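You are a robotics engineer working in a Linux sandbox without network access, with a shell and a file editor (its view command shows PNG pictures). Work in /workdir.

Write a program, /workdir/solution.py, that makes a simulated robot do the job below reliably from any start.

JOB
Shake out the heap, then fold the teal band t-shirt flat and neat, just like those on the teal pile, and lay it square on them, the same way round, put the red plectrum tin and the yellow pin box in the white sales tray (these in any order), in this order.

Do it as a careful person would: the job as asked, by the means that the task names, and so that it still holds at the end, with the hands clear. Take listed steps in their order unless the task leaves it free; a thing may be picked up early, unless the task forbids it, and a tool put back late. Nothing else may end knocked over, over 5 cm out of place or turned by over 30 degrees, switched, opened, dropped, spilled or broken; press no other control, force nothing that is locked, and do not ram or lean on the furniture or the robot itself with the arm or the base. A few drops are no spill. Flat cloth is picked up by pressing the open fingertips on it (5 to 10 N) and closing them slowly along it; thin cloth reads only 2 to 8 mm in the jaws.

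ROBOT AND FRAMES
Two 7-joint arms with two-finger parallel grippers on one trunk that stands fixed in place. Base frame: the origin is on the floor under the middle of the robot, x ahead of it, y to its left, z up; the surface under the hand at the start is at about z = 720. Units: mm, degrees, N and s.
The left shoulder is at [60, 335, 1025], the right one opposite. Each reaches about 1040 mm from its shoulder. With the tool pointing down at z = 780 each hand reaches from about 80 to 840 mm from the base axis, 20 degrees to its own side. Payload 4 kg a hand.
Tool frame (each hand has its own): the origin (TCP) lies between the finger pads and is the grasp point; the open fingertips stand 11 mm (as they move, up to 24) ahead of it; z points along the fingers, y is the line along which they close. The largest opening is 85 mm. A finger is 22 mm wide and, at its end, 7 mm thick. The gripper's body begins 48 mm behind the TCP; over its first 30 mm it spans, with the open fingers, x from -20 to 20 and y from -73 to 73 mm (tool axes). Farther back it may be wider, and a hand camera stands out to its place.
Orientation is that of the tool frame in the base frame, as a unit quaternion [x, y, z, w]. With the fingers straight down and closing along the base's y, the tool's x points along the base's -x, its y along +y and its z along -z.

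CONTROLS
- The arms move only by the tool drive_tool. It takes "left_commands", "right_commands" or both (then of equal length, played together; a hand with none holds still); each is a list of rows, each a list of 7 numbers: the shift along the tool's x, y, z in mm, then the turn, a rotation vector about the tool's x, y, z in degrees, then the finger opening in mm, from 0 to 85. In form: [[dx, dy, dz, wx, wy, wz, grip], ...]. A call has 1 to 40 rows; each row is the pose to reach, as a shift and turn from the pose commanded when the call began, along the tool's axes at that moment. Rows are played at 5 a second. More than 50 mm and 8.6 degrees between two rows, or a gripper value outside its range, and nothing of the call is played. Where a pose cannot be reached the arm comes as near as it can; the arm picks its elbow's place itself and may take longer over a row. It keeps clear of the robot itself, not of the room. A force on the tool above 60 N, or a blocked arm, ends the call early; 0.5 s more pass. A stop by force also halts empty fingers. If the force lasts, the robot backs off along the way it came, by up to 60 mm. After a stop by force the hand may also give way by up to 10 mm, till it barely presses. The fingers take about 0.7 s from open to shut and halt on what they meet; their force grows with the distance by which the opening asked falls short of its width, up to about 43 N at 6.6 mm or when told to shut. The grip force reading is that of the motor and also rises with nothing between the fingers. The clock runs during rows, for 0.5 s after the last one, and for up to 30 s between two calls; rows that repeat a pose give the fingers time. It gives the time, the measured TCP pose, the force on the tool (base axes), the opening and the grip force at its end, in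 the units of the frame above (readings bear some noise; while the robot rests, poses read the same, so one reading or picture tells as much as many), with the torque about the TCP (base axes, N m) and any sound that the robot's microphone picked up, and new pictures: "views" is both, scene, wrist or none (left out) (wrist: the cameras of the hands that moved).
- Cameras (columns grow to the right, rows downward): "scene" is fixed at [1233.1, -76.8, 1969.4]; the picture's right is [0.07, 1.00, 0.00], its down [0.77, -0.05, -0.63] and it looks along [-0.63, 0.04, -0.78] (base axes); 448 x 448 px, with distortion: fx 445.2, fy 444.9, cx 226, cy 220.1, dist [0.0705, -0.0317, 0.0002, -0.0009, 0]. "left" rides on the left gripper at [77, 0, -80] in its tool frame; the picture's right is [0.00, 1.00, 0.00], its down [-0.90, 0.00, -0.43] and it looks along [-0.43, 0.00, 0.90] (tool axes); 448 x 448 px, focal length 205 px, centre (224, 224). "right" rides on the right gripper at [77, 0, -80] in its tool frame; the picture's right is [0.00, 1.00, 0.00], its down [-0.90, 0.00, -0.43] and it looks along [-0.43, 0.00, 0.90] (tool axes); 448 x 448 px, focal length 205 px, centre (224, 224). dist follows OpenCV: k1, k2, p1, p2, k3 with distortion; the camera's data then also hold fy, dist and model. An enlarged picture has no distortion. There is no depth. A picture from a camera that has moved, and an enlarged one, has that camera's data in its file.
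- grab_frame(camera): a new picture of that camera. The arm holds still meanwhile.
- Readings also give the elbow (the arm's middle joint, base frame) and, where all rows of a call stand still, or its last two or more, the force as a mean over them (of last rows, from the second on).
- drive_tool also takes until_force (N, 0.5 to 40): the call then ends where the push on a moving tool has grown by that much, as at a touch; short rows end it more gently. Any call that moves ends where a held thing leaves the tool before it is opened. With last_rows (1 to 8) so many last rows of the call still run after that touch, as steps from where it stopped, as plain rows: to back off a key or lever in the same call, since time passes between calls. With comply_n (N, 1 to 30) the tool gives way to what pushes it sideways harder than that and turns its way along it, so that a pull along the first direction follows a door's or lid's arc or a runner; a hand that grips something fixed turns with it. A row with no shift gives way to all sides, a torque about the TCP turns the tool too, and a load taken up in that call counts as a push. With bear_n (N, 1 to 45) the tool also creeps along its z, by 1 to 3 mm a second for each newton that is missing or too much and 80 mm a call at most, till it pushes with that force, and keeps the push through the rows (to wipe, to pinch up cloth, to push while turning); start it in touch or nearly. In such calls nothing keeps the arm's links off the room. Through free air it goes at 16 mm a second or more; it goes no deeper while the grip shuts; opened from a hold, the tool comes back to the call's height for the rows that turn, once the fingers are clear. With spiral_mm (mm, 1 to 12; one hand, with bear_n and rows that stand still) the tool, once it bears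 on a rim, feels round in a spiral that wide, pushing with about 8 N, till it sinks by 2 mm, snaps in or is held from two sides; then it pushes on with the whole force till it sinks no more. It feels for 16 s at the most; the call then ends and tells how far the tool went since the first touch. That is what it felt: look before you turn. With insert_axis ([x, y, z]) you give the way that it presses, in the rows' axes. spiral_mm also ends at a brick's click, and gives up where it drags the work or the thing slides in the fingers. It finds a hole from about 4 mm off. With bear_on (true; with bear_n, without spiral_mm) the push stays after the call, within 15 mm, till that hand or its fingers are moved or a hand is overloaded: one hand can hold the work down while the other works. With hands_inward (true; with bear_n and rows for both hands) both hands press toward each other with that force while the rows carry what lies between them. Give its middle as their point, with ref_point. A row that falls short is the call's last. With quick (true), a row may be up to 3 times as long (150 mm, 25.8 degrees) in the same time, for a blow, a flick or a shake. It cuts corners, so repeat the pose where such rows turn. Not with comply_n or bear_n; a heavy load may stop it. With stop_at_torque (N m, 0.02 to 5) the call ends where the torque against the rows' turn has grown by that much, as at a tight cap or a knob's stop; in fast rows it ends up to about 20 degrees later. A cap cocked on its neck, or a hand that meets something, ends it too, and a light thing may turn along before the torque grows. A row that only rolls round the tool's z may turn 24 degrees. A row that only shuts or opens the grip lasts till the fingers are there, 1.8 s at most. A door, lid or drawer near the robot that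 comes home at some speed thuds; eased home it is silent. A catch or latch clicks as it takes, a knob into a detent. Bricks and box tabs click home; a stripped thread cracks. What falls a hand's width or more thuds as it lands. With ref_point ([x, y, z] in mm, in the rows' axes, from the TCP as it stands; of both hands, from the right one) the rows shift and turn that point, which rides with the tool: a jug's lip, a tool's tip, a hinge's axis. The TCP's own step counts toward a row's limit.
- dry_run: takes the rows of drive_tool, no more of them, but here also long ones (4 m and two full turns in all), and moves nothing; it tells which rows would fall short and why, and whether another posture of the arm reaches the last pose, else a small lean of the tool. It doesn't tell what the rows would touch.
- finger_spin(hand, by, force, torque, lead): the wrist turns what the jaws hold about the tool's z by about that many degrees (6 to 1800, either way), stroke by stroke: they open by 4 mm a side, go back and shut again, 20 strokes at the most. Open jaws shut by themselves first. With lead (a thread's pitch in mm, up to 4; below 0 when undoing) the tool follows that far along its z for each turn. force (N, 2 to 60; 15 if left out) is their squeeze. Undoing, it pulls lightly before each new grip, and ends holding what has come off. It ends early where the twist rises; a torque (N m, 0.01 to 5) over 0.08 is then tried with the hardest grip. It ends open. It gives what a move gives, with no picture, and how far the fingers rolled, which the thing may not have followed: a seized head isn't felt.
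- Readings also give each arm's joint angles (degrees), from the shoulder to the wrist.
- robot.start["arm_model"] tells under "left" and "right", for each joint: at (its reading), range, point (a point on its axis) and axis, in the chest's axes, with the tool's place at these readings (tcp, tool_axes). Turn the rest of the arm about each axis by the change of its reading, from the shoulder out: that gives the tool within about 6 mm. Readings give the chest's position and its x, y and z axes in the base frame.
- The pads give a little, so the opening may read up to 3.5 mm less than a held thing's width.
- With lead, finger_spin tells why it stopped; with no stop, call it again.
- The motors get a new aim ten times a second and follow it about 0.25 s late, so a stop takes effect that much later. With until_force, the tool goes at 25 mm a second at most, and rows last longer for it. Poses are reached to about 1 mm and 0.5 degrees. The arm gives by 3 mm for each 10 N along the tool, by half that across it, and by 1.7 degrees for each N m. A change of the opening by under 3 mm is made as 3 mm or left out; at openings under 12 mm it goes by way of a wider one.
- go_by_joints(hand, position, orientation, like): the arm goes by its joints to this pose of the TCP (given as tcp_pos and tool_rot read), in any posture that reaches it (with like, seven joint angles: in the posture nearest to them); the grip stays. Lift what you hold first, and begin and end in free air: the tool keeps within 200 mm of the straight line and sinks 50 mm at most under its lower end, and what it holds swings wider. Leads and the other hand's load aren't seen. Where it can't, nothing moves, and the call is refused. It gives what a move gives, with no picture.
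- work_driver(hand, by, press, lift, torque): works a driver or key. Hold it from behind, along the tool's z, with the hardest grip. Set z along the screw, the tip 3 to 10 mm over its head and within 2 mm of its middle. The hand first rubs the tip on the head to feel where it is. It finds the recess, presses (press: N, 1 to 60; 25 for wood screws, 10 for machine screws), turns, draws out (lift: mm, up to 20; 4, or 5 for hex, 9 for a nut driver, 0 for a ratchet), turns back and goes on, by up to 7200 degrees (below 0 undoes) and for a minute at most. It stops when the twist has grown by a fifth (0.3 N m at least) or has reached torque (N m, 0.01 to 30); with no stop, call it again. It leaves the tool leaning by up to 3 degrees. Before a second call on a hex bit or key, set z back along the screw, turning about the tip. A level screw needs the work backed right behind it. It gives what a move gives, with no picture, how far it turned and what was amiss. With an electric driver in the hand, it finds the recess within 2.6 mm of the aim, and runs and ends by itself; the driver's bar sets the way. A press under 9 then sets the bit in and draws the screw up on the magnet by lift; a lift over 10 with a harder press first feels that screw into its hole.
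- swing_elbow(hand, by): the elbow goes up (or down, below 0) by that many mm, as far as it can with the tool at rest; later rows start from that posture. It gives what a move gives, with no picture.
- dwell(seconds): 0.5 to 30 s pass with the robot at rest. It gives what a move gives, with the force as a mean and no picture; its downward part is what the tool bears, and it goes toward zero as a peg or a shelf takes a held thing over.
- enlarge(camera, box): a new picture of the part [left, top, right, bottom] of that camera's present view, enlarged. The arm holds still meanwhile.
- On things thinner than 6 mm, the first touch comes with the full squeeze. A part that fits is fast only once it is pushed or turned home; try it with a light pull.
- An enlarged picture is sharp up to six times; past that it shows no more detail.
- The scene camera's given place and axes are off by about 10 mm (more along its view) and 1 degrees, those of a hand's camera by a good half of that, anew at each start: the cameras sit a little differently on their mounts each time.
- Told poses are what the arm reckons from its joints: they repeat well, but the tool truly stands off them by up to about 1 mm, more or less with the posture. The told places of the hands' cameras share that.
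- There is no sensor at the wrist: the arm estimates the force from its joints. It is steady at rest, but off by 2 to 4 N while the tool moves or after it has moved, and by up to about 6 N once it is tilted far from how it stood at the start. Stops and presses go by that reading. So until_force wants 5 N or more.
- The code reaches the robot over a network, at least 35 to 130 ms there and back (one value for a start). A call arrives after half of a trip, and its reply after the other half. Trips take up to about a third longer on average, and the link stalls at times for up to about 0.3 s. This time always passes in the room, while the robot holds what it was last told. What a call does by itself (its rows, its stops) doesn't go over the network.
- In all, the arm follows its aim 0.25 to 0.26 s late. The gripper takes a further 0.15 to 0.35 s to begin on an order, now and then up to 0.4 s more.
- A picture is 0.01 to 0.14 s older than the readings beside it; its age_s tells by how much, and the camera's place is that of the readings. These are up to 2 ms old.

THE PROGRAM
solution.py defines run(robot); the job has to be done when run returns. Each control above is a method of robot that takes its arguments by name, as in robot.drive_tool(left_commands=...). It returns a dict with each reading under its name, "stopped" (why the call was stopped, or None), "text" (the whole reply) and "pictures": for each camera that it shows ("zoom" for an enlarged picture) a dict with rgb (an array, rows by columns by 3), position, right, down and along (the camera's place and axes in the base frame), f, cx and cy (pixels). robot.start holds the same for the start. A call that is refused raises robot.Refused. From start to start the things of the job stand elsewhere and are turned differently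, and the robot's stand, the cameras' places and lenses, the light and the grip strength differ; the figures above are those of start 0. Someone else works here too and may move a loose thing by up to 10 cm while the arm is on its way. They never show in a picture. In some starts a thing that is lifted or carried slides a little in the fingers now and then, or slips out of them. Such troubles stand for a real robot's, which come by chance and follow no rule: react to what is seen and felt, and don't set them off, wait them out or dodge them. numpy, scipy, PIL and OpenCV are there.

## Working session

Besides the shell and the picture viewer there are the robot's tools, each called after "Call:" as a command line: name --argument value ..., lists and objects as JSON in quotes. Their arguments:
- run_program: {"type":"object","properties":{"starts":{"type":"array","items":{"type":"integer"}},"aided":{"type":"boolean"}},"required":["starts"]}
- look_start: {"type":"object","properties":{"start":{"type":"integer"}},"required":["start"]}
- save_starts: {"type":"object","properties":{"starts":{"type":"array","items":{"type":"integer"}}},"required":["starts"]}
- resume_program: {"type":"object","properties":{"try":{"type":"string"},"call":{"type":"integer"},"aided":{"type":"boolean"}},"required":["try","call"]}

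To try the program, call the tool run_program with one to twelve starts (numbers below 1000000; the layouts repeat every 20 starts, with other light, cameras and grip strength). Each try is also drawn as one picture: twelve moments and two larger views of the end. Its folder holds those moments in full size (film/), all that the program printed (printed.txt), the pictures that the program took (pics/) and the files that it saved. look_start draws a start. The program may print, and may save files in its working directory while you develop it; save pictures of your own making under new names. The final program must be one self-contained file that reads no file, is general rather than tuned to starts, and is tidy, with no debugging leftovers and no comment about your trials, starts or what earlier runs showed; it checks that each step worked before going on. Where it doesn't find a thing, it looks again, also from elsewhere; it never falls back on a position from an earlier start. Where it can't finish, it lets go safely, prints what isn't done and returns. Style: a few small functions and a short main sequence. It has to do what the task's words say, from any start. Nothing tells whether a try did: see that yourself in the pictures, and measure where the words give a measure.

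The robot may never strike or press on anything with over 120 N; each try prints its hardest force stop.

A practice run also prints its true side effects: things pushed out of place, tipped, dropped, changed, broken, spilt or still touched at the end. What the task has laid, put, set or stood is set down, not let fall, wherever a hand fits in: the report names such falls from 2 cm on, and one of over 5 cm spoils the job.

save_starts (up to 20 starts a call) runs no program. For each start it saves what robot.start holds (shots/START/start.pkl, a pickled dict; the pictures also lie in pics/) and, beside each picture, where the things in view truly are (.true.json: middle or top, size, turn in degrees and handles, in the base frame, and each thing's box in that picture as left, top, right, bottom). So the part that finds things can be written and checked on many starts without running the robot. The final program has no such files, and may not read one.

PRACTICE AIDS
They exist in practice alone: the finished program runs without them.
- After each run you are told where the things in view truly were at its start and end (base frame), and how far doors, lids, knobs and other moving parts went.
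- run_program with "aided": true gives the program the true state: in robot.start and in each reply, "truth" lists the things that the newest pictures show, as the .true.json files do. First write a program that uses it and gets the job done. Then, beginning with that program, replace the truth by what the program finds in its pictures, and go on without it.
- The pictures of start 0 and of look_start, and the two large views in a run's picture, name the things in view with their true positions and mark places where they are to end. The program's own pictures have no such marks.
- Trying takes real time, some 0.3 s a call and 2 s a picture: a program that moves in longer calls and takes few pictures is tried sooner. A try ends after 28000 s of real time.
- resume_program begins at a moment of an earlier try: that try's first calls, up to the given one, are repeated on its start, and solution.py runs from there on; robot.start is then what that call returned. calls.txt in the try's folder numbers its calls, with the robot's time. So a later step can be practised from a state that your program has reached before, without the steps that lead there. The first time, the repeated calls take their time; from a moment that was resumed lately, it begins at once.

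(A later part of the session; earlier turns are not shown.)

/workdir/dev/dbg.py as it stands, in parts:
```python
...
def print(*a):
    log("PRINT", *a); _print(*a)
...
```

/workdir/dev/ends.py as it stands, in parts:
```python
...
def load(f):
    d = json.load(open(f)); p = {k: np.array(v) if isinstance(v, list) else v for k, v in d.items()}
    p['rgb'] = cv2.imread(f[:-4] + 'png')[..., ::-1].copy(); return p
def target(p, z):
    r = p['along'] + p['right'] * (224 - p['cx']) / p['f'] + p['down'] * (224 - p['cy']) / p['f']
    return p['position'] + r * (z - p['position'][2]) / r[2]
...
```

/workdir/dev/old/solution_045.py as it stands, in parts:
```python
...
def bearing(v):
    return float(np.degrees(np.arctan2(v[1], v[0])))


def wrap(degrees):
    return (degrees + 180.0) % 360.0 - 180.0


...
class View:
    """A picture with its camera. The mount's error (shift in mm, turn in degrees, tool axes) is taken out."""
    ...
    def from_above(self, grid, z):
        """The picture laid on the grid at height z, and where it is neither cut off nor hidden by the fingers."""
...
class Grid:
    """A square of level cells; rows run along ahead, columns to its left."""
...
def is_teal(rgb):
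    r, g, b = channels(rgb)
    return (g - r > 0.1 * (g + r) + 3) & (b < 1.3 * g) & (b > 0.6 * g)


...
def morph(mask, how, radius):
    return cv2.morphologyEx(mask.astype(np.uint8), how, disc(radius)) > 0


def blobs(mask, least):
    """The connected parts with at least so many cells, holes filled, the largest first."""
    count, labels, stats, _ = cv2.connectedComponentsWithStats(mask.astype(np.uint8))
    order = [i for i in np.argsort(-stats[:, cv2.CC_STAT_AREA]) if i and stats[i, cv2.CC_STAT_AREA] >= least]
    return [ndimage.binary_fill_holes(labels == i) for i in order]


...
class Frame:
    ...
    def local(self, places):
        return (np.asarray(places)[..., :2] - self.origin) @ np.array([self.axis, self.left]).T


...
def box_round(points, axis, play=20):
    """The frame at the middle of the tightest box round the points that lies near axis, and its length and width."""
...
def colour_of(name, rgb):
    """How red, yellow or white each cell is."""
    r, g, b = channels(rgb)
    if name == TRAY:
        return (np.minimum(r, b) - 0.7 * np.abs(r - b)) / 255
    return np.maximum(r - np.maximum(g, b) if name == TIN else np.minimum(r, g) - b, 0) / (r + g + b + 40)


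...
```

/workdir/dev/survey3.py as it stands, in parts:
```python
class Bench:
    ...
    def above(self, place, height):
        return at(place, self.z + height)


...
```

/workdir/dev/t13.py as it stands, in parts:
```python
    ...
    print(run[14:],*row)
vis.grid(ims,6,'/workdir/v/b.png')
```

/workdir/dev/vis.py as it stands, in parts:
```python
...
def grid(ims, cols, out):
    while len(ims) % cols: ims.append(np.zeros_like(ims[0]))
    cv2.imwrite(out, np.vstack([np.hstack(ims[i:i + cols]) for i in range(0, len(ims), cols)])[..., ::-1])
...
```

View /workdir/v/a.png

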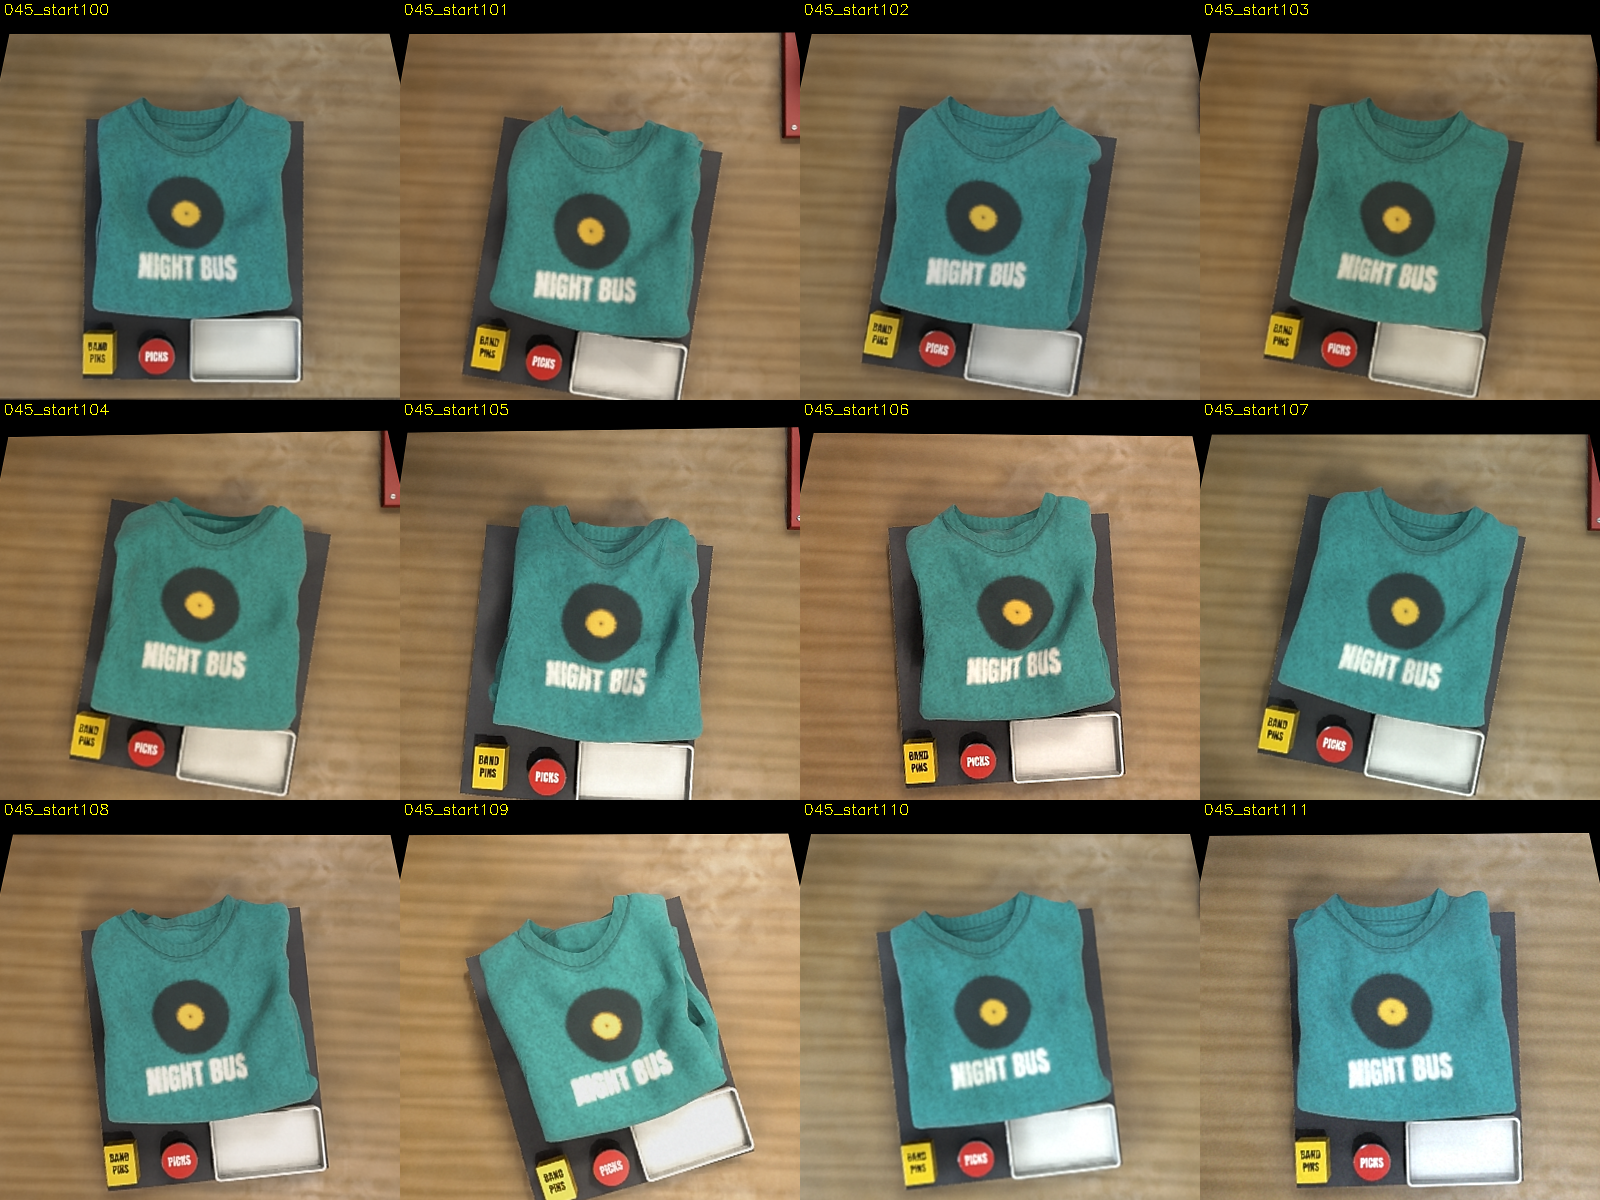

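```bash
cd /workdir; cat > dev/meas.py <<'E'
"""meas.py GLOB: edges of the stacked shirt against the pile's, from the pictures before and after stacking."""
import sys, glob, os, numpy as np, cv2, importlib.util
sys.path.insert(0, '/workdir/dev'); from ends import load, target; import vis
spec = importlib.util.spec_from_file_location('s', '/workdir/dev/old/solution_045.py'); S = importlib.util.module_from_spec(spec); spec.loader.exec_module(S)
def mask(p, c, z):
    g = S.Grid(c[:2], 260, cell=1); rgb, shown = S.View(p).from_above(g, z)
    parts = S.blobs(S.morph(S.is_teal(rgb) & shown, cv2.MORPH_CLOSE, 2), 15000)
    return min((g.points[q] for q in parts), key=lambda q: np.linalg.norm(q.mean(0) - c[:2]))
def board(p, c):
    g = S.Grid(c[:2], 260, cell=1); rgb, shown = S.View(p).from_above(g, 768)
    m = S.blobs(S.morph(S.colour_of(S.TIN, rgb) > .3, cv2.MORPH_OPEN, 4), 600); m = [q for q in m if q.sum() < 2500]
    return g.points[m[0]].mean(0)
for run in sorted(sum([glob.glob('/workdir/runs/' + g) for g in sys.argv[1:]], [])):
    pics = [load(f) for f in sorted(glob.glob(run + '/pics/*_zoom.json'), key=lambda f: int(os.path.basename(f).split('_')[0]))]
    big = [p for p in pics if p['f'] < 380 and p['position'][2] > 1140]
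    after, before = big[-1], pics[8]
    ca, cb = target(after, 780), target(before, 780)
    a, b = mask(after, ca, 820), mask(before, cb, 803)
    a = a - (board(after, ca) - board(before, cb))
    fb, sb = S.box_round(b, np.array([1., 0]), 44); fa, sa = S.box_round(a, fb.axis, 20)
    la, lb = fb.local(a), fb.local(b)
    ea, eb = np.percentile(la, [0, 100], axis=0), np.percentile(lb, [0, 100], axis=0)
    own = fa.local(a); out = max((np.percentile(own, 100, axis=0) - np.percentile(own, 97, axis=0) - .03 * sa).max(), (np.percentile(own, 3, axis=0) - .03 * sa - np.percentile(own, 0, axis=0)).max())
    print(os.path.basename(run), 'size', sa.round(), 'pile', sb.round(), 'edges near/far/right/left', (ea - eb).T.ravel().round(), 'turn %.0f' % S.wrap(S.bearing(fa.axis) - S.bearing(fb.axis)), 'fill %.2f' % (len(a) / sa.prod()), 'out %.0f' % out)
E
python dev/meas.py '045*'
```

```text
Traceback (most recent call last):
  File "/workdir/dev/meas.py", line 19, in <module>
    a = a - (board(after, ca) - board(before, cb))
             ~~~~~^^^^^^^^^^^
  File "/workdir/dev/meas.py", line 12, in board
    return g.points[m[0]].mean(0)
                    ~^^^
IndexError: list index out of range
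```

```bash
cd /workdir; cat > dev/looks.py <<'E'
"""looks.py RUN cols size [first last]: the two-handed looks at the work place of a clean run, from above."""
import sys, glob, os, numpy as np, cv2
sys.path.insert(0, '/workdir/dev'); from ends import load, target; import vis
run, cols, size = sys.argv[1], int(sys.argv[2]), int(sys.argv[3]); ims = []
fs = sorted(glob.glob(f'/workdir/runs/{run}/pics/*_zoom.json'), key=lambda f: int(os.path.basename(f).split('_')[0]))[9:]
num = [int(os.path.basename(f).split('_')[0]) for f in fs]
for i, f in enumerate(fs[:-1]):
    if num[i + 1] == num[i] + 1:
        p, q = load(f), load(fs[i + 1]); c = (target(p, 720) + target(q, 720)) / 2
        im = vis.top(p, c, 330, 660 / size, 724)[:size, :size].copy(); cv2.putText(im, str(num[i]), (3, 12), 0, .45, (255, 255, 0), 1); ims.append(im)
if len(sys.argv) > 4: ims = ims[int(sys.argv[4]):int(sys.argv[5])]
vis.grid(ims, cols, '/workdir/v/b.png')
E
python dev/looks.py 045_start108 8 200
```

```text
(no output)
```

View /workdir/v/b.png

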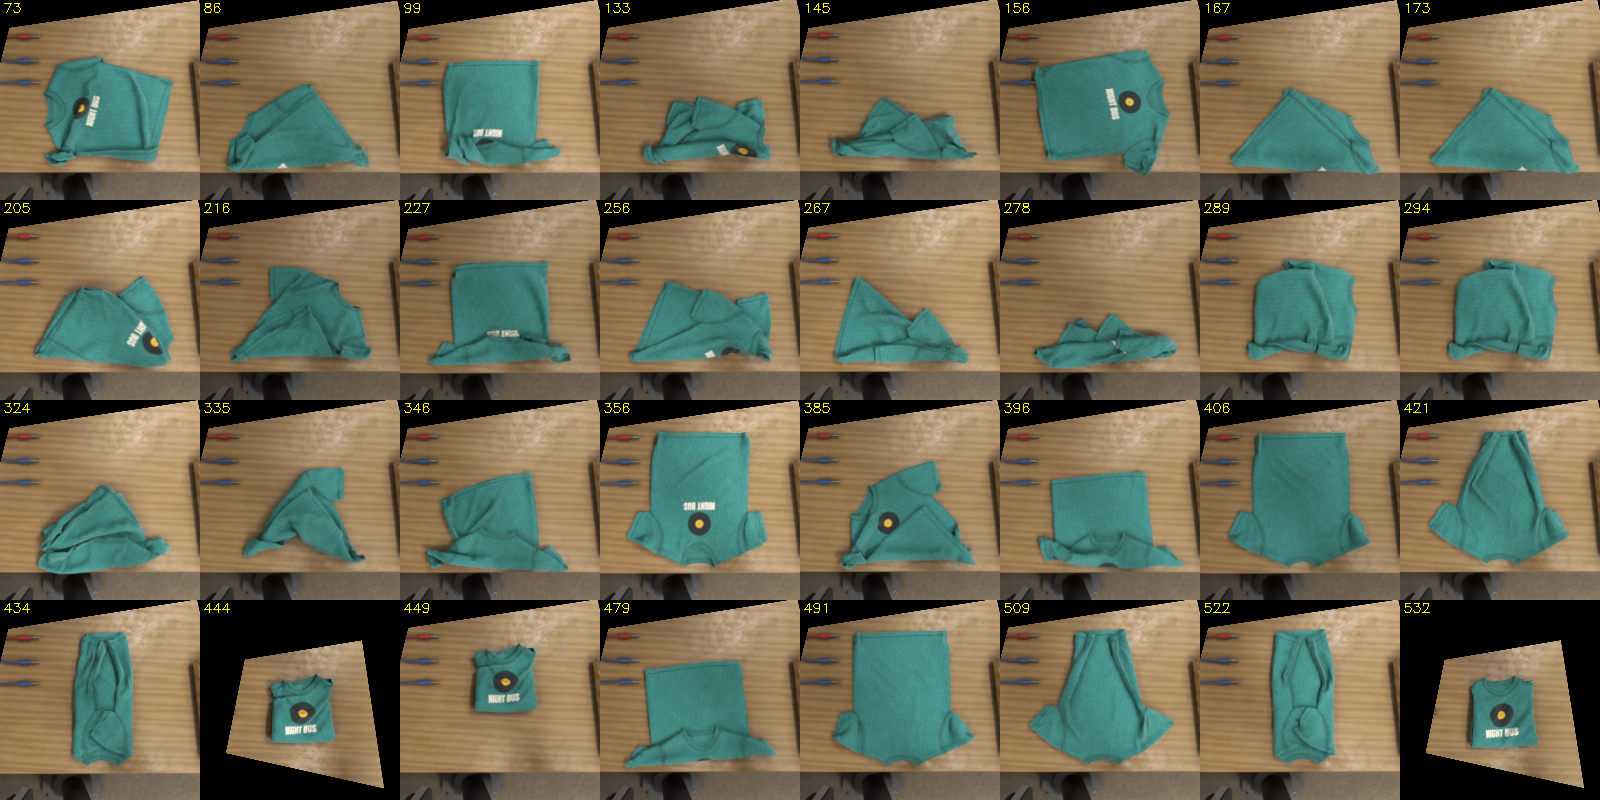

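```bash
cd /workdir; python - <<'E'
s=open('dev/meas.py').read()
s=s.replace("S.colour_of(S.TIN, rgb) > .3, cv2.MORPH_OPEN, 4), 600); m = [q for q in m if q.sum() < 2500]\n    return g.points[m[0]].mean(0)","S.colour_of(S.BOX, rgb) > .26, cv2.MORPH_CLOSE, 3), 900); m = [q for q in m if q.sum() < 2800]\n    return min((g.points[q].mean(0) for q in m), key=lambda q: q[0])")
open('dev/meas.py','w').write(s)
E
python dev/meas.py '045*'
```

```text
045_start100 size [212. 195.] pile [211. 177.] edges near/far/right/left [  1.   4. -10.  12.] turn -0 fill 0.98 out 10
045_start101 size [211. 195.] pile [211. 178.] edges near/far/right/left [-3. -4. -7. 16.] turn 3 fill 0.97 out 12
045_start102 size [216. 198.] pile [210. 177.] edges near/far/right/left [-10.   1.  -8.  16.] turn 2 fill 0.98 out 13
045_start103 size [211. 190.] pile [208. 176.] edges near/far/right/left [-6.  0. -9.  7.] turn 0 fill 0.99 out 11
045_start104 size [221. 197.] pile [213. 179.] edges near/far/right/left [-10.   0. -14.   9.] turn 2 fill 0.97 out 10
045_start105 size [225. 202.] pile [219. 185.] edges near/far/right/left [ -8.  -0. -17.  10.] turn -4 fill 0.95 out 14
045_start106 size [213. 187.] pile [210. 178.] edges near/far/right/left [  1.   6. -11.   4.] turn 1 fill 0.97 out 13
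045_start107 size [216. 203.] pile [213. 180.] edges near/far/right/left [ -3.   2. -16.  14.] turn -2 fill 0.98 out 11
045_start108 size [213. 203.] pile [211. 178.] edges near/far/right/left [ -4.   0. -18.  14.] turn 0 fill 0.98 out 9Traceback (most recent call last):
  File "/workdir/dev/meas.py", line 19, in <module>
    a = a - (board(after, ca) - board(before, cb))
             ~~~~~^^^^^^^^^^^
  File "/workdir/dev/meas.py", line 12, in board
    return min((g.points[q].mean(0) for q in m), key=lambda q: q[0])
ValueError: min() iterable argument is empty
```

```bash
cd /workdir; sed -i 's/S.colour_of(S.BOX, rgb) > .26, cv2.MORPH_CLOSE, 3), 900)/S.colour_of(S.BOX, rgb) > .32, cv2.MORPH_CLOSE, 3), 600)/' dev/meas.py; python dev/meas.py 045_start109 045_start110 045_start111; python dev/looks.py 045_start105 8 200
```

```text
Traceback (most recent call last):
  File "/workdir/dev/meas.py", line 19, in <module>
    a = a - (board(after, ca) - board(before, cb))
             ~~~~~^^^^^^^^^^^
  File "/workdir/dev/meas.py", line 12, in board
    return min((g.points[q].mean(0) for q in m), key=lambda q: q[0])
ValueError: min() iterable argument is empty
```

View /workdir/v/b.png

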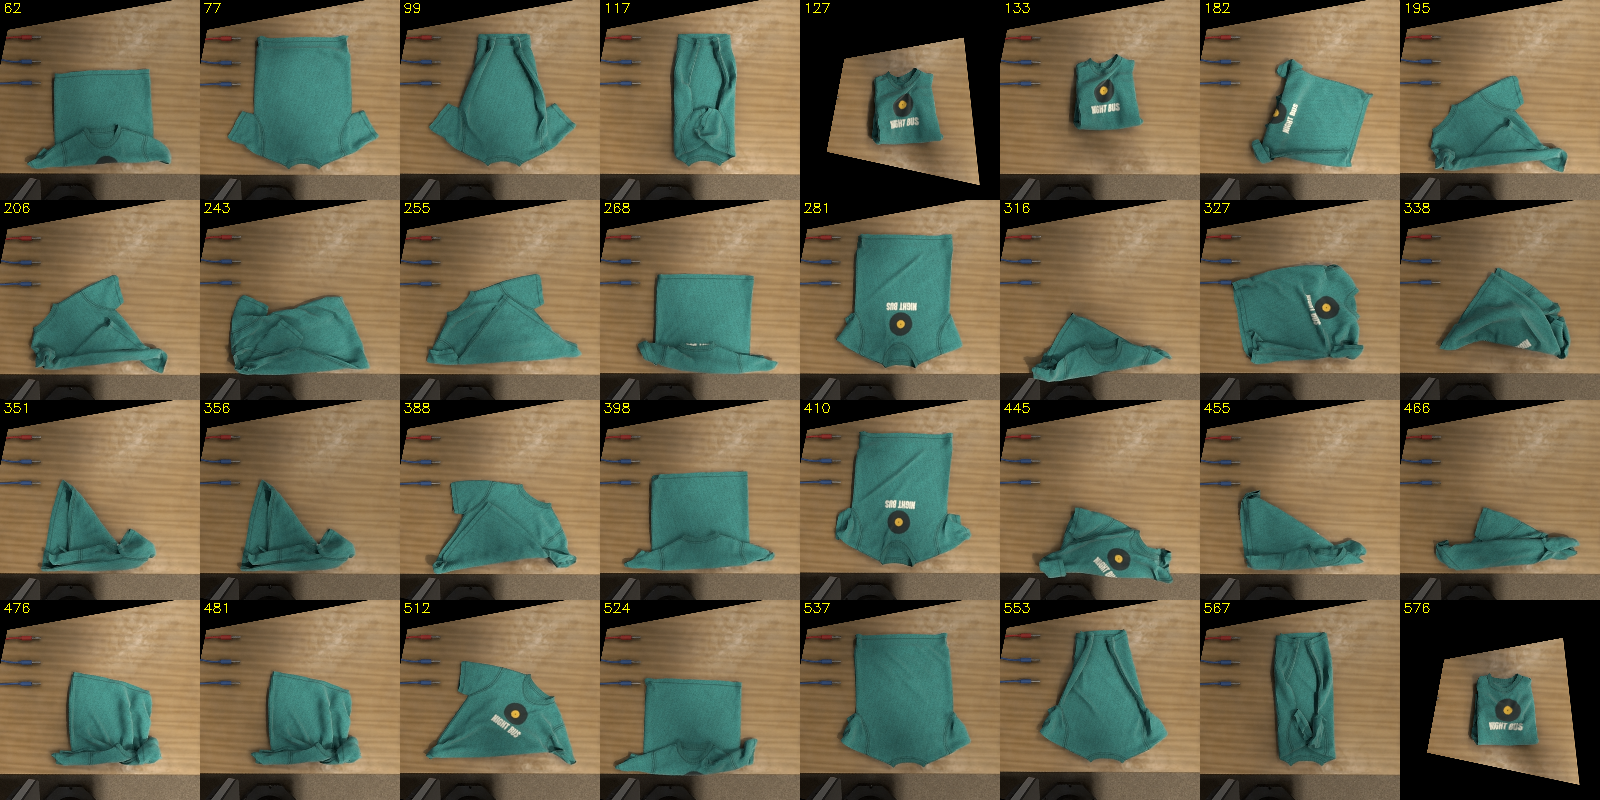

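```bash
cd /workdir; python - <<'E'
import sys, glob, os, numpy as np, cv2
sys.path.insert(0,'dev'); from ends import load, target; import vis
ims=[]
for run in sorted(glob.glob('runs/045*')):
    fs = sorted(glob.glob(run+'/pics/*_zoom.json'), key=lambda f: int(os.path.basename(f).split('_')[0]))
    num=[int(os.path.basename(f).split('_')[0]) for f in fs]
    i=[i for i in range(len(fs)-1) if num[i+1]==num[i]+1][-1]
    p,q=load(fs[i]),load(fs[i+1]); c=(target(p,720)+target(q,720))/2
    for r in (q,):
        im=vis.top(r,c,140,280/264,735)[:264,:264].copy(); cv2.putText(im,run[-3:],(3,14),0,.5,(255,255,0),1); ims.append(im)
    p=[p for p in map(load,fs) if p['f']<380 and p['position'][2]>1140][-1]
    ims.append(vis.top(p,target(p,780)+[10,0,0],140,280/264,825)[:264,:264].copy())
vis.grid(ims,6,'v/a.png')
E
```

```text
(no output)
```

View /workdir/v/a.png

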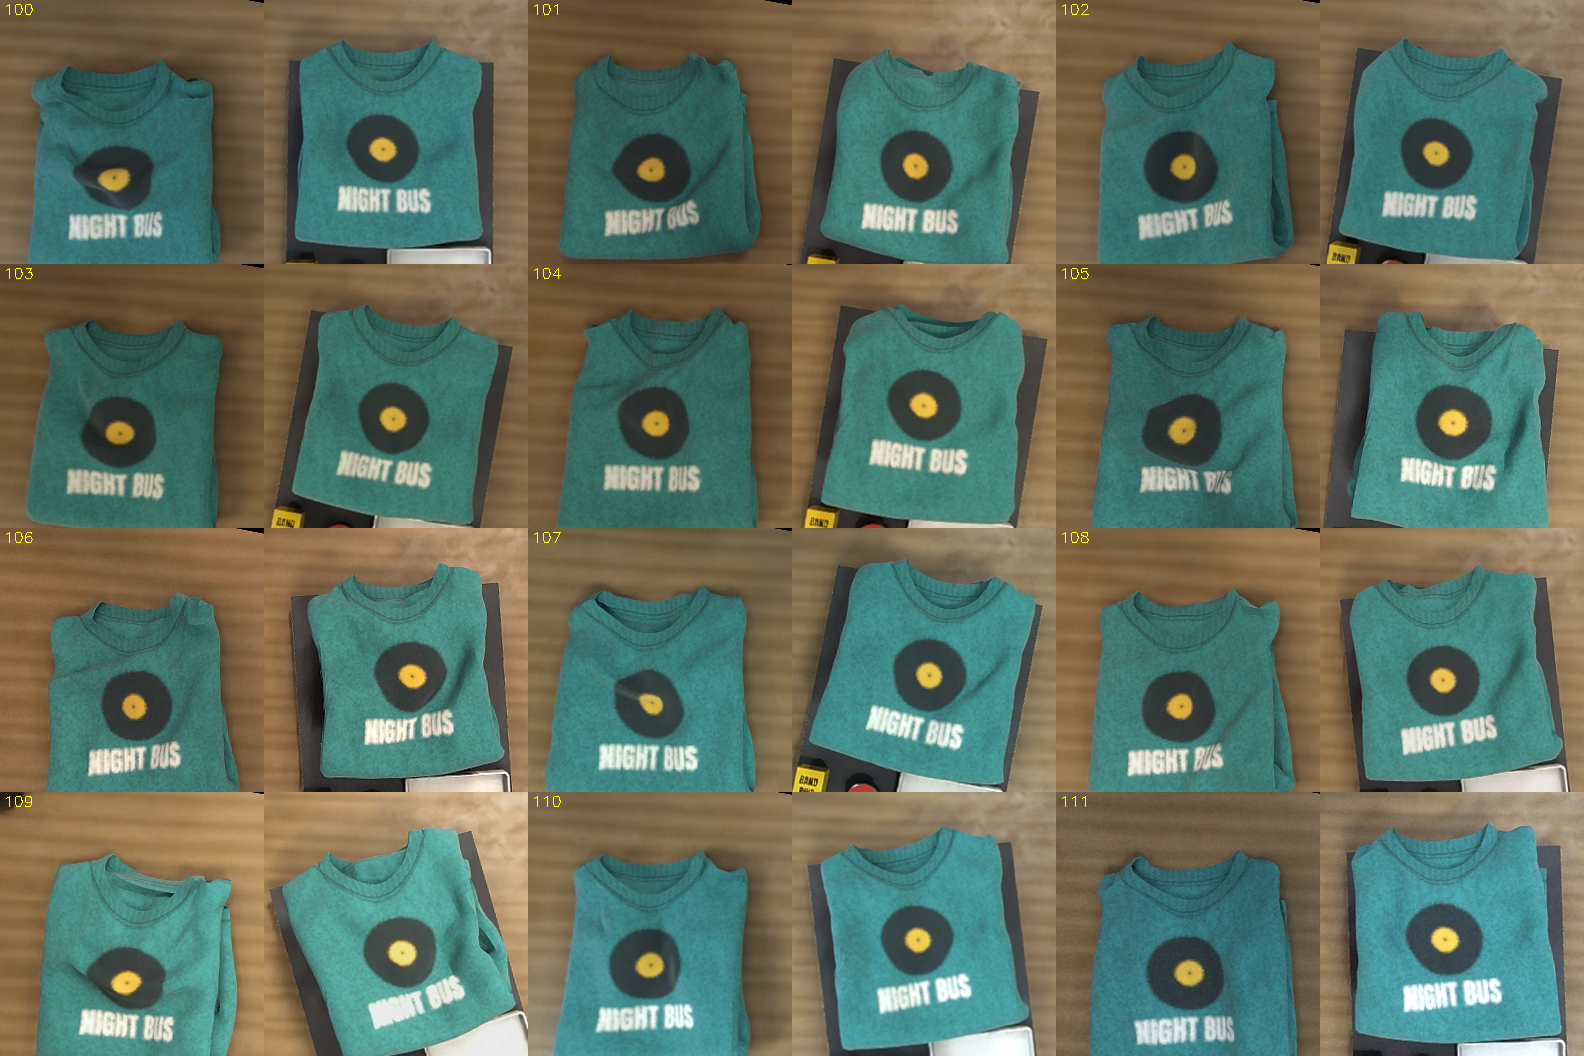

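```bash
cd /workdir; cat dev/build.sh; cat dev/dbg.py; cat dev/state.py; cat dev/force.py; cat dev/dry.py; cat dev/lg.py
```

```text
cd /workdir/dev; cat motion.py vision.py calib.py survey1.py survey2.py survey3.py shape.py cloth.py things.py steps.py $* > ../solution.py


# ---- development aids ----
import time as _time, pickle as _pickle, traceback as _tb
_T0 = _time.time(); _LOG = open("log.txt", "w"); _print = print; SCENE = {}; JOB = []
def log(*a):
    _print(*a, file=_LOG, flush=True)
def print(*a):
    log("PRINT", *a); _print(*a)
def truth(r, name="teal band t-shirt"):
    for x in r.get("truth") or []:
        if x["name"] == name: return x
class Spy:
    def __init__(s, robot):
        s.r = robot; s.start = dict(robot.start); s.Refused = robot.Refused; s.n = 0; s.last = dict(robot.start); s.seen = []
        if "arm_model" in s.start and all(h in s.start.get("pictures", {}) for h in ("left", "right", "scene")): SCENE["view"] = View(s.start["pictures"]["scene"])
        else:
            p = dict(f=205.1, cx=224., cy=224., rgb=np.zeros((448, 448, 3)))
            s.start.update({"arm_model": {"left": {"point": [0, [60, 335, 0]]}, "right": {"point": [0, [60, -335, 0]]}}, "pictures": {"left": p, "right": p}})
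    def __getattr__(s, name):
        f = getattr(s.r, name)
        def call(**kw):
            try: r = f(**kw)
            except s.Refused as e: log("REFUSED", name, e); raise
            s.n += 1; s.last.update(r)
            t = truth(r); s.seen += r.get('truth') or []
            who = "/".join(x.name for x in _tb.extract_stack() if x.filename.endswith("solution.py") and x.name not in ("call", "move", "play", "run", "move_both", "<lambda>", "<listcomp>", "<dictcomp>", "retry", "shirt_onto_pile", "close_up", "look_down", "__init__", "wrapped", "<module>"))
            if name in ("grab_frame", "enlarge"):
                for c, p in r["pictures"].items():
                    p = dict(p, hand=kw["camera"], tool=s.last.get(kw["camera"] + "_tool_rot"), all=r.get("truth"), who=who, mount=JOB[0].eyes.mount.get(kw["camera"]) if JOB else None)
                    _pickle.dump((p, t), open(f"pic{s.n:03d}.pkl", "wb"))
                log(f"#{s.n} {name} {kw.get('camera')}", *([t["own_corners"], t["neck"], t["lies_open"], t["top_z"]] if t else ["-", "-"]), "@" + who)
            else:
                hs = [h for h in ("left", "right") if h + "_commands" in kw or kw.get("hand") == h] or ["left", "right"]
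                extra = [l for l in r["text"].split("\n") if not l.startswith(("left_", "right_", "chest", "time_s", "left joints", "right joints", "stops so far"))]
                n = max([len(kw.get(h + "_commands", [])) for h in hs])
                log(f"#{s.n} t={r['time_s']} real={_time.time()-_T0:.0f} n={n}", *[f"{h[0]} {r[h+'_tcp_pos']} F{r[h+'_ft_force']} o={r[h+'_opening']} q={[round(q) for q in r[h+'_joint angles']]}" for h in hs], *["!" + e for e in extra if e], "@" + who)
            return r
        return call
def snap(job, target=None, radius=290):
    target = job.bench.above(job.work.spot(215, 0), 20) if target is None else target
    v = SCENE["view"]; c = v.pixels(target); r = min(220, int(radius * v.focal / np.linalg.norm(target - v.origin)))
    x, y = np.clip(c - r, 0, 448 - 2 * r).astype(int).tolist()
    job.arms.robot.enlarge(camera="scene", box=[x, y, x + 2 * r, y + 2 * r])
def flat(o):
    return {k: ("F", v.origin, v.axis) if isinstance(v, Frame) else v for k, v in o.__dict__.items() if k not in ("arms", "eyes", "bench", "pile", "outline", "grid", "gaps")}
def dump(job):
    _pickle.dump((flat(job), flat(job.bench), flat(job.pile), job.eyes.mount, SCENE["view"].picture | {"rgb": None}), open("bench.pkl", "wb"))
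def restore(arms, text):
    import zlib, base64
    j, b, p, mount, scene = _pickle.loads(zlib.decompress(base64.b64decode(text)))
    if "board" not in p:
        p.setdefault("board_size", np.array([320, p.get("board_width", 0)])); f = Frame(*p["frame"][1:]); p["board"] = ("F", f.spot(*p["board_middle"]), f.axis); p["home"] = p["board"][1]; p["added"] = 0
    def make(cls, d):
        o = cls.__new__(cls); o.__dict__.update({k: Frame(*v[1:]) if isinstance(v, tuple) and v[0] == "F" else v for k, v in d.items()}); return o
    job = make(Job, j); job.arms, job.eyes, job.bench, job.pile, job.outline = arms, Eyes(arms), make(Bench, b), make(Pile, p), None
    job.eyes.mount = mount; b = job.bench; b.grid = Grid(b.origin + 400 * b.ahead, 700, b.ahead, 4)
    taken = morph(b.things, cv2.MORPH_CLOSE, 10) | b.board; b.gaps = (ndimage.distance_transform_edt(~taken) - ndimage.distance_transform_edt(taken)) * 4
    SCENE["view"] = View(scene); JOB[:] = [job]; dump(job)
    return job
def side_view(job, target, radius=140, hand="left"):
    arms = job.arms; left = SIDE[hand] * job.bench.left
    lean = -50 * left; place = target + at(230 * left, 30 if target[2] < 780 else 10)
    try:
        arms.move({hand: [Pose(place + [0, 0, 150], arms.easy_yaw(hand, place, job.bench.ahead), lean), Pose(place, None, lean)]})
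        job.eyes.close_up(hand, target, radius)
    except Trouble as t: log("no side view", t)
def after(name, hook):
    real = globals()[name]
    def wrapped(*a, **k):
        out = real(*a, **k); hook(out, *a, **k); return out
    globals()[name] = wrapped
_init = Job.__init__
def _job_init(job, arms):
    _init(job, arms); JOB[:] = [job]; dump(job); p = job.pile
    log("table", round(job.bench.z, 1), job.bench.origin.round(), round(bearing(job.bench.ahead), 1), "work", job.work.origin.round(),
        "pile", p.frame.origin.round(), round(bearing(p.frame.axis), 1), p.size.round(), round(p.top, 1), "board", p.board.origin.round(), p.board_size.round(), "shift", board_shift(job).round())
Job.__init__ = _job_init
after("box_round", lambda out, *a: log("box", out[0].origin.round(), round(bearing(out[0].axis), 1), out[1].round()))
after("find_thing", lambda out, job, name, *a: log("found", name, out.origin.round(1), round(bearing(out.axis))))
after("lies_flat", lambda out, o, f: log("flat", out, f.origin.round(), round(bearing(f.axis), 1), "print", o.print_shows))
_hem = Outline.hem
def _hem2(o, way):
    out = _hem(o, way); log("likeness", round(out[0], 2), way.round()); return out
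Outline.hem = _hem2
def widths(job, f):
    a, b = f.local(job.outline.points).T
    log("widths", [(k, round(b[abs(a - k) < 6].max(initial=0)), round(b[abs(a - k) < 6].min(initial=0))) for k in (30, 100, 170, 250, 330, 400)], round(a.min()), round(a.max()))
after("pinch_sides", lambda out, *a: log("pinched", [v.round() for v in out.values()]))
_fih = fold_in_half
def fold_in_half(job, f, *a):
    widths(job, f); return _fih(job, f, *a)
after('untidiness', lambda out, *a: log('untidy', round(out, 2)))
after('shake', lambda out, job, hands, way: snap(job, job.bench.above(job.work.spot(130, 0), 220), 330) if len(hands) > 1 else None)
after("carry", lambda out, job, p, s, goal, top: (job.arms.move({h: job.rest(h) for h in HANDS}), snap(job, at(goal.origin, top), 170), side_view(job, at(goal.origin, top + 15), 130) if top > 750 else None))
after("teal_top", lambda out, *a: log("top", out[0].origin.round(), round(bearing(out[0].axis), 1), out[1].round()))
ATTEMPTS = 3
_run = run
def run(robot):
    _run(Spy(robot))
import sys, zlib, base64
S = [base64.b64encode(zlib.compress(open(f'/workdir/runs/{r}/bench.pkl','rb').read())).decode() for r in sys.argv[1:]]
open('/workdir/dev/_state.py','w').write('STATES = %r\n' % S)


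FORCE = {(452, 539): "fold", (387, 485): "stack", (669, 402): "stack", (497, 383): "fold"}
_DONE = []
def _forced(kind):
    def hook(out, job, *a):
        c = truth(job.arms.robot.start)["centre"]
        if not _DONE and any(k == kind and np.hypot(c[0] - x, c[1] - y) < 6 for (x, y), k in FORCE.items()):
            _DONE.append(1); raise Trouble("FORCED")
    return hook
after("fold", _forced("fold")); after("stack", _forced("stack"))
"""Runs the sequence on the kinematic stand-in with made-up outlines."""
import sys, os, pickle, numpy as np, cv2, traceback
sys.path[:0] = ['/workdir/dev', '/workdir']; os.chdir('/workdir/tmp')
import fake, solution as S
from scipy.spatial.transform import Rotation
def load(run, k):
    p, t = pickle.load(open(f'/workdir/runs/{run}/pic{k:03d}.pkl', 'rb'))
    v = S.View(p, p['hand'], Rotation.from_quat(p['tool'])); v.all = p['all']; return v
real = dict(S.__dict__); J0 = S.Job.__init__
def callers(): return [f.name for f in traceback.extract_stack()]
class F2(fake.Fake):
    def drive_tool(s, **kw):
        r = fake.Fake.drive_tool(s, **kw); c = callers(); r['stopped'] = None
        for h in S.HANDS:
            r[h + '_ft_force'] = [0, 0, 8]
            if kw.get(h + '_commands') and s.held and 'fill_tray' in c: s.st[h + '_opening'] = r[h + '_opening'] = max(r[h + '_opening'], s.held - 1)
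        if 'feel_top' in c and 'until_force' in kw: r['stopped'] = 'touch'
        if 'push_board' in c and kw.get('until_force') == 6: r['stopped'] = 'touch'
        return r
for n in [int(a) for a in sys.argv[1:]] or [0, 1, 2, 3, 5, 7, 9, 13, 15, 16, 18, 19]:
    R = F2(n); R.held = 0; V = {k: load(f'006_start{n}', k) for k in (7, 9, 17, 18, 19, 20)}
    th = V[7].all + V[9].all; R.st['truth'] = th
    T = lambda m: max((t for t in th if t['name'] == m), key=lambda t: t['centre'][2])
    fr = lambda t, d=90: S.Frame(t['centre'][:2], S.heading(t['yaw'] + d))
    heap = np.array(T('teal band t-shirt')['centre'][:2]); state = dict(k=0, moved=np.zeros(2), put={})
    def survey(arms, eyes, start):
        S.mount_errors = lambda *a: eyes.mount; S.shared_marks = lambda *a: ()
        ne, to = S.near_edge, S.things_on_table
        S.near_edge = lambda v, h, p, t: ne([V[17], V[19]], h, p, t); S.things_on_table = lambda v, *a: to([V[k] for k in (17, 18, 19, 20)], *a)
        try: return real['survey'](arms, eyes, start)
        finally: S.near_edge, S.things_on_table = ne, to
    S.survey = survey
    S.feel_top = lambda a, h, p, g: (real['feel_top'](a, h, p, g), 720. if g < 750 else 808.)[1]
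    P = fr(T('folded teal t-shirt'))
    S.teal_top = lambda *a: (S.Frame(P.spot(-7, 0) + state['moved'], P.axis), np.array([207., 176.]))
    S.board_under = lambda *a: (fr(T('black merch board')), np.array([320., 268.]))
    def push(job, shift): state['moved'] = state['moved'] + shift; real['push_board'](job, shift)
    S.push_board = push
    S.spot_thing = lambda name, *a: state['put'].get(name) or fr(T(name), 0 if name == S.TRAY else 90)
    def take(job, name, *a): R.held = S.SIZES[name][1]; real['take_thing'](job, name, *a)
    def lay(job, name, tray, end, *a): real['lay_in_tray'](job, name, tray, end, *a); R.held = 0; state['put'][name] = S.Frame(tray.spot(end * 28, 0), tray.axis); print('   ', name, tray.spot(end * 28, 0).round())
    S.take_thing, S.lay_in_tray = take, lay
    jobs = []
    def init(s, *a): jobs.append(s); J0(s, *a)
    S.Job.__init__ = init
    def outline(s, views, bench, middle, height=3):
        job = jobs[-1]; s.grid = S.Grid(middle, 480, bench.ahead); F = job.work; c = callers()
        circle = lambda c, r: np.array([c + r * S.heading(a) for a in range(0, 360, 20)])
        rect = lambda a0, a1, w, F=F: F.spot(np.array([a0, a1, a1, a0]), np.array([w, w, -w, -w]))
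        s.print_shows = False
        if 'take_heap' in c: poly = circle(heap, 90)
        elif 'string_out' in c: poly = circle(middle, 100)
        elif 'lay_flat' in c:
            state['k'] += 1; poly = F.spot(*S.SHIRT.T) if state['k'] > 1 else F.spot(*(S.SHIRT * [.8, 1] + [50, 0]).T)
        elif 'find_packet' in c: poly = rect(-108, 108, 92, S.Frame(middle, F.axis)); s.print_shows = True; s.print = middle + np.outer(np.linspace(-80, 0, 50), F.axis)
        elif 'fold_sides' in c: state['f'] = state.get('f', 0) + 1; poly = rect(-10, 420, 92) if state['f'] > 1 else F.spot(*(S.SHIRT * np.where(S.SHIRT[:, :1] > 400, [1, .5], 1)).T)
        else: poly = F.spot(*S.SHIRT.T)
        m = np.zeros(s.grid.points.shape[:2], 'u1'); cv2.fillPoly(m, [s.grid.cells(poly)[:, ::-1].round().astype('i4')], 1)
        s.mask = m > 0; s.points = s.free = s.grid.points[s.mask]
        s.inside = 2 * (S.ndimage.distance_transform_edt(s.mask) - S.ndimage.distance_transform_edt(~s.mask))
    S.Outline.__init__ = outline
    def loud(s, *a): Exception.__init__(s, *a); print('   TROUBLE', *a, '/'.join(callers()[1:-1]))
    S.Trouble.__init__ = loud
    try:
        S.run(R); j = jobs[-1]; print(n, 'done t', round(R.t), 'work', j.work.origin.round(), 'depth', j.bench.depth(j.work.origin).round(), 'shift', S.board_shift(j).round())
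    except Exception as e: print(n, traceback.format_exc(limit=-3))
import sys, re
f, a = sys.argv[1], int(sys.argv[2]) if len(sys.argv) > 2 else 0
b = int(sys.argv[3]) if len(sys.argv) > 3 else 999; k = 0
for l in open(f'/workdir/runs/{f}/log.txt'):
    m = re.match(r'#(\d+)', l); k = int(m.group(1)) if m else k
    if not a <= k <= b: continue
    l = re.sub(r' real=\d+', '', l.strip()); l = re.sub(r'(\d\d)\.\d+', r'\1', l).replace(', ', ',')
    if 'q' not in sys.argv[4:]: l = re.sub(r' q=\[[^\]]*\]', '', l)
    if re.match(r'#\d+ (enlarge|grab)', l) and 'c' not in sys.argv[4:]: l = ' '.join(l.split()[:3] + l.split()[-2:])
    print(l[:330])
```

```bash
cd /workdir; cat dev/fake.py; cat dev/e9.py; ls runs | grep -E "start(16|36|56)$"; cat dev/t15.py; python - <<'E'
import pickle
s=pickle.load(open('shots/16/start.pkl','rb'))
print({k:v for k,v in s.items() if k not in('pictures',)})
E
```

```text
"""Kinematic stand-in for the robot: checks row limits only."""
import pickle, json, numpy as np
from scipy.spatial.transform import Rotation as R
class Fake:
    class Refused(Exception): pass
    def __init__(s, n):
        s.start = pickle.load(open(f'/workdir/shots/{n}/start.pkl', 'rb'))
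        th = []
        for c in ['scene', 'left', 'right']: th += json.load(open(f'/workdir/shots/{n}/pics/000_{c}.true.json'))['things']
        s.start['truth'] = th; s.st = dict(s.start); s.st['text'] = ''; s.t = 0
    def drive_tool(s, views=None, quick=False, **kw):
        for h in ('left', 'right'):
            rows = kw.get(h + '_commands')
            if not rows: continue
            assert len(rows) <= 40
            p0 = np.array(s.st[h + '_tcp_pos']); r0 = R.from_quat(s.st[h + '_tool_rot']); pp, rp = np.zeros(3), R.identity(); q7 = s.st[h + '_joint angles'][6]
            sh = np.array([60, 335 if h == 'left' else -335]); az = lambda p: np.degrees(np.arctan2(p[1] - sh[1], p[0] - sh[0]))
            for row in rows:
                p, r = np.array(row[:3]), R.from_rotvec(row[3:6], degrees=True)
                k = 3 if quick else 1
                assert np.linalg.norm(p - pp) <= 50 * k and np.degrees((rp.inv() * r).magnitude()) <= 8.6 * k, (h, np.linalg.norm(p - pp), np.degrees((rp.inv() * r).magnitude()))
                q7 += (1 if h == 'left' else -1) * ((rp.inv() * r).as_rotvec(degrees=True)[2] + az(p0 + r0.apply(p)) - az(p0 + r0.apply(pp)))
                pp, rp = p, r
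            s.st[h + '_tcp_pos'] = (p0 + r0.apply(pp)).round(1).tolist(); s.st[h + '_tool_rot'] = (r0 * rp).as_quat().tolist(); s.st[h + '_opening'] = max(rows[-1][6], 3.0)
            s.st[h + '_joint angles'] = [0] * 6 + [q7]; n = len(rows)
        s.t += 0.2 * n + 0.6; s.st['time_s'] = round(s.t, 1)
        return dict(s.st, pictures={})
    def pic(s, h):
        r = R.from_quat(s.st[h + '_tool_rot']); p = dict(s.start['pictures'][h])
        if h != 'scene':
            p.update(position=np.array(s.st[h + '_tcp_pos']) + r.apply([77, 0, -80]), right=r.apply([0, 1, 0]), down=r.apply([-.9026, 0, -.4305]), along=r.apply([-.4305, 0, .9026]))
        return p
    def grab_frame(s, camera): return dict(s.st, pictures={camera: s.pic(camera) if camera != 'scene' else s.start['pictures']['scene']})
    def enlarge(s, camera, box): return dict(s.st, pictures={'zoom': s.pic(camera) if camera != 'scene' else s.start['pictures']['scene']})
    def dwell(s, seconds): return dict(s.st, pictures={})
VARIANT = {}
def one(job, outline, frame, half, hand, part):
    outward, width = SIDE[hand] * frame.left, 36; inset = 14
    if part == "sleeve":
        place = edge_along(outline, frame.spot(-95, SIDE[hand] * 110), outward) - inset * outward
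    else:
        end = edge_along(outline, frame.spot(-300, SIDE[hand] * 90), -frame.axis)
        place = edge_along(outline, end + 30 * frame.axis, outward) - inset * outward
    pinch(job, {hand: pinch_pose(job, hand, place, outward, width)}, inward={hand: -outward})
    turn_over(job, [hand], frame.spot(0, SIDE[hand] * half), -outward, {hand: 16 if part == "sleeve" else 10}, 0, 30, 0.5)
    return job.look()
def run(robot):
    robot = Spy(robot); arms = Arms(robot); eyes = Eyes(arms); job = restore(arms, eyes, STATE)
    log("clock", _time.strftime("%X"), robot.start["time_s"])
    global snap
    snap = lambda *a: None
    try:
        outline = job.look(); frame = outline.shirt_frame(outline.hem(job.bench.ahead)[1])
        for hand, part in (("left", "sleeve"), ("left", "hem"), ("right", "hem"), ("right", "sleeve")):
            outline = one(job, outline, frame, 96, hand, part)
    except Trouble as trouble:
        log("TROUBLE", trouble); print(trouble)
    log("clock", _time.strftime("%X"))
006_start16
021_start16
044_start16
import sys, os, pickle, numpy as np, cv2
sys.path[:0] = ['/workdir/dev', '/workdir']; os.chdir('/workdir/tmp')
import solution as S, vis
from scipy.spatial.transform import Rotation
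def load(run, k):
    p, t = pickle.load(open(f'/workdir/runs/{run}/pic{k:03d}.pkl', 'rb'))
    v = S.View(p, p['hand'], Rotation.from_quat(p['tool'])); v.all = p['all']; return v
V = {k: load('006_start16', k) for k in (7, 9, 17, 18, 19, 20)}
g = S.Grid((350, -450), 800, cell=1.6); out = np.zeros((1000, 1000, 3), 'u1')
for k in (17, 19, 7, 9, 18, 20):
    rgb, shown = V[k].from_above(g, 720); out[shown] = rgb[shown]
out = np.ascontiguousarray(out)
def px(p): c = g.cells(p); return int(c[1]), int(c[0])
for s, c in (((60, 335), (255, 255, 0)), ((60, -335), (255, 0, 0))):
    for r in (712, 977): cv2.circle(out, px(s), int(r / 1.6), c, 1)
    cv2.circle(out, px(s), 5, c, -1)
for x in range(-400, 1101, 100):
    for y in range(-1200, 301, 100): cv2.circle(out, px((x, y)), 1 + (x % 500 == 0 and y % 500 == 0) * 2, (255, 255, 255), -1)
cv2.imwrite('/workdir/v/a.png', out[::-1, ::-1, ::-1])
{'stopped': None, 'text': 'time_s: 0.0\nleft_tcp_pos: [375.6, -26.4, 995.6]\nleft_tool_rot: [0.0, 1.0, 0.0, 0.001]\nleft_ft_force: [0.0, 0.0, 0.0]\nleft_moment: [0.0, 0.0, 0.0]\nleft_opening: 85.1\nleft_grasp_force: 0.0\nleft_joint angles: [50.7, 25.0, 3.6, 83.8, -1.6, 71.2, 133.1]\nleft_elbow: [177.1, 196.1, 1406.0]\nright_tcp_pos: [64.6, -801.5, 1040.6]\nright_tool_rot: [0.0, 1.0, 0.0, 0.0]\nright_ft_force: [0.0, 0.0, 0.0]\nright_moment: [0.0, 0.0, 0.0]\nright_opening: 85.1\nright_grasp_force: 0.1\nright_joint angles: [-73.5, 23.6, 24.8, 79.2, -9.8, 79.4, -81.7]\nright_elbow: [103.0, -495.2, 1409.0]\nchest position: [-0.1, 0.0, 1024.8]\nchest axes: [[1.0, 0.0, 0.0], [0.0, 1.0, 0.0], [0.0, 0.0, 1.0]]', 'time_s': 0.0, 'left_tcp_pos': [375.6, -26.4, 995.6], 'left_tool_rot': [0.0, 1.0, 0.0, 0.001], 'left_ft_force': [0.0, 0.0, 0.0], 'left_moment': [0.0, 0.0, 0.0], 'left_opening': 85.1, 'left_grasp_force':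 0.0, 'left_joint angles': [50.7, 25.0, 3.6, 83.8, -1.6, 71.2, 133.1], 'left_elbow': [177.1, 196.1, 1406.0], 'right_tcp_pos': [64.6, -801.5, 1040.6], 'right_tool_rot': [0.0, 1.0, 0.0, 0.0], 'right_ft_force': [0.0, 0.0, 0.0], 'right_moment': [0.0, 0.0, 0.0], 'right_opening': 85.1, 'right_grasp_force': 0.1, 'right_joint angles': [-73.5, 23.6, 24.8, 79.2, -9.8, 79.4, -81.7], 'right_elbow': [103.0, -495.2, 1409.0], 'chest position': [-0.1, 0.0, 1024.8], 'chest axes': [[1.0, 0.0, 0.0], [0.0, 1.0, 0.0], [0.0, 0.0, 1.0]], 'arm_model': {'left': {'at': [50.7, 24.97, 3.6, 83.79, -1.59, 71.22, 133.09], 'range': [[-175.0, 175.0], [-126.0, 126.0], [-175.0, 175.0], [2.0, 145.0], [-175.0, 175.0], [-117.0, 117.0], [-175.0, 175.0]], 'point': [[60.0, 330.0, -128.4], [64.2, 333.4, 0.0], [125.3, 268.7, 190.7], [176.9, 195.7, 381.3], [307.1, 47.2, 314.2], [375.5, -26.2, 280.3], [375.5, -26.4, 112.8]], 'axis': [[0.0, 0.0, -1.0], [0.7738, 0.6334, 0.0], [0.2674, -0.3266, 0.9065], [0.7362, 0.6763, 0.0265], [0.647, -0.6918, -0.3208], [0.7304, 0.683, 0.0002], [0.001, -0.0007, -1.0]], 'slides': [False, False, False, False, False, False, False], 'tcp': [375.6, -26.5, -29.2], 'tool_axes': [[-1.0, 0.0002, -0.001], [0.0002, 1.0, -0.0007], [0.001, -0.0007, -1.0]]}, 'right': {'at': [-73.54, 23.57, 24.77, 79.23, -9.83, 79.36, -81.71], 'range': [[-175.0, 175.0], [-126.0, 126.0], [-175.0, 175.0], [2.0, 145.0], [-175.0, 175.0], [-117.0, 117.0], [-175.0, 175.0]], 'point': [[60.0, -330.0, -128.4], [54.8, -331.5, 0.0], [72.6, -414.0, 192.8], [102.7, -495.4, 384.6], [79.3, -698.8, 344.9], [64.5, -801.8, 325.3], [64.7, -801.7, 157.8]], 'axis': [[0.0, 0.0, 1.0], [0.959, 0.2834, 0.0], [-0.1133, 0.3835, -0.9166], [0.9796, -0.111, -0.1675], [0.1419, 0.9724, 0.1853], [0.9895, -0.1444, 0.0002], [-0.0003, -0.0007, 1.0]],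 'slides': [False, False, False, False, False, False, False], 'tcp': [64.7, -801.6, 15.8], 'tool_axes': [[-1.0, 0.0003, -0.0003], [0.0003, 1.0, 0.0007], [0.0003, 0.0007, -1.0]]}}}
```

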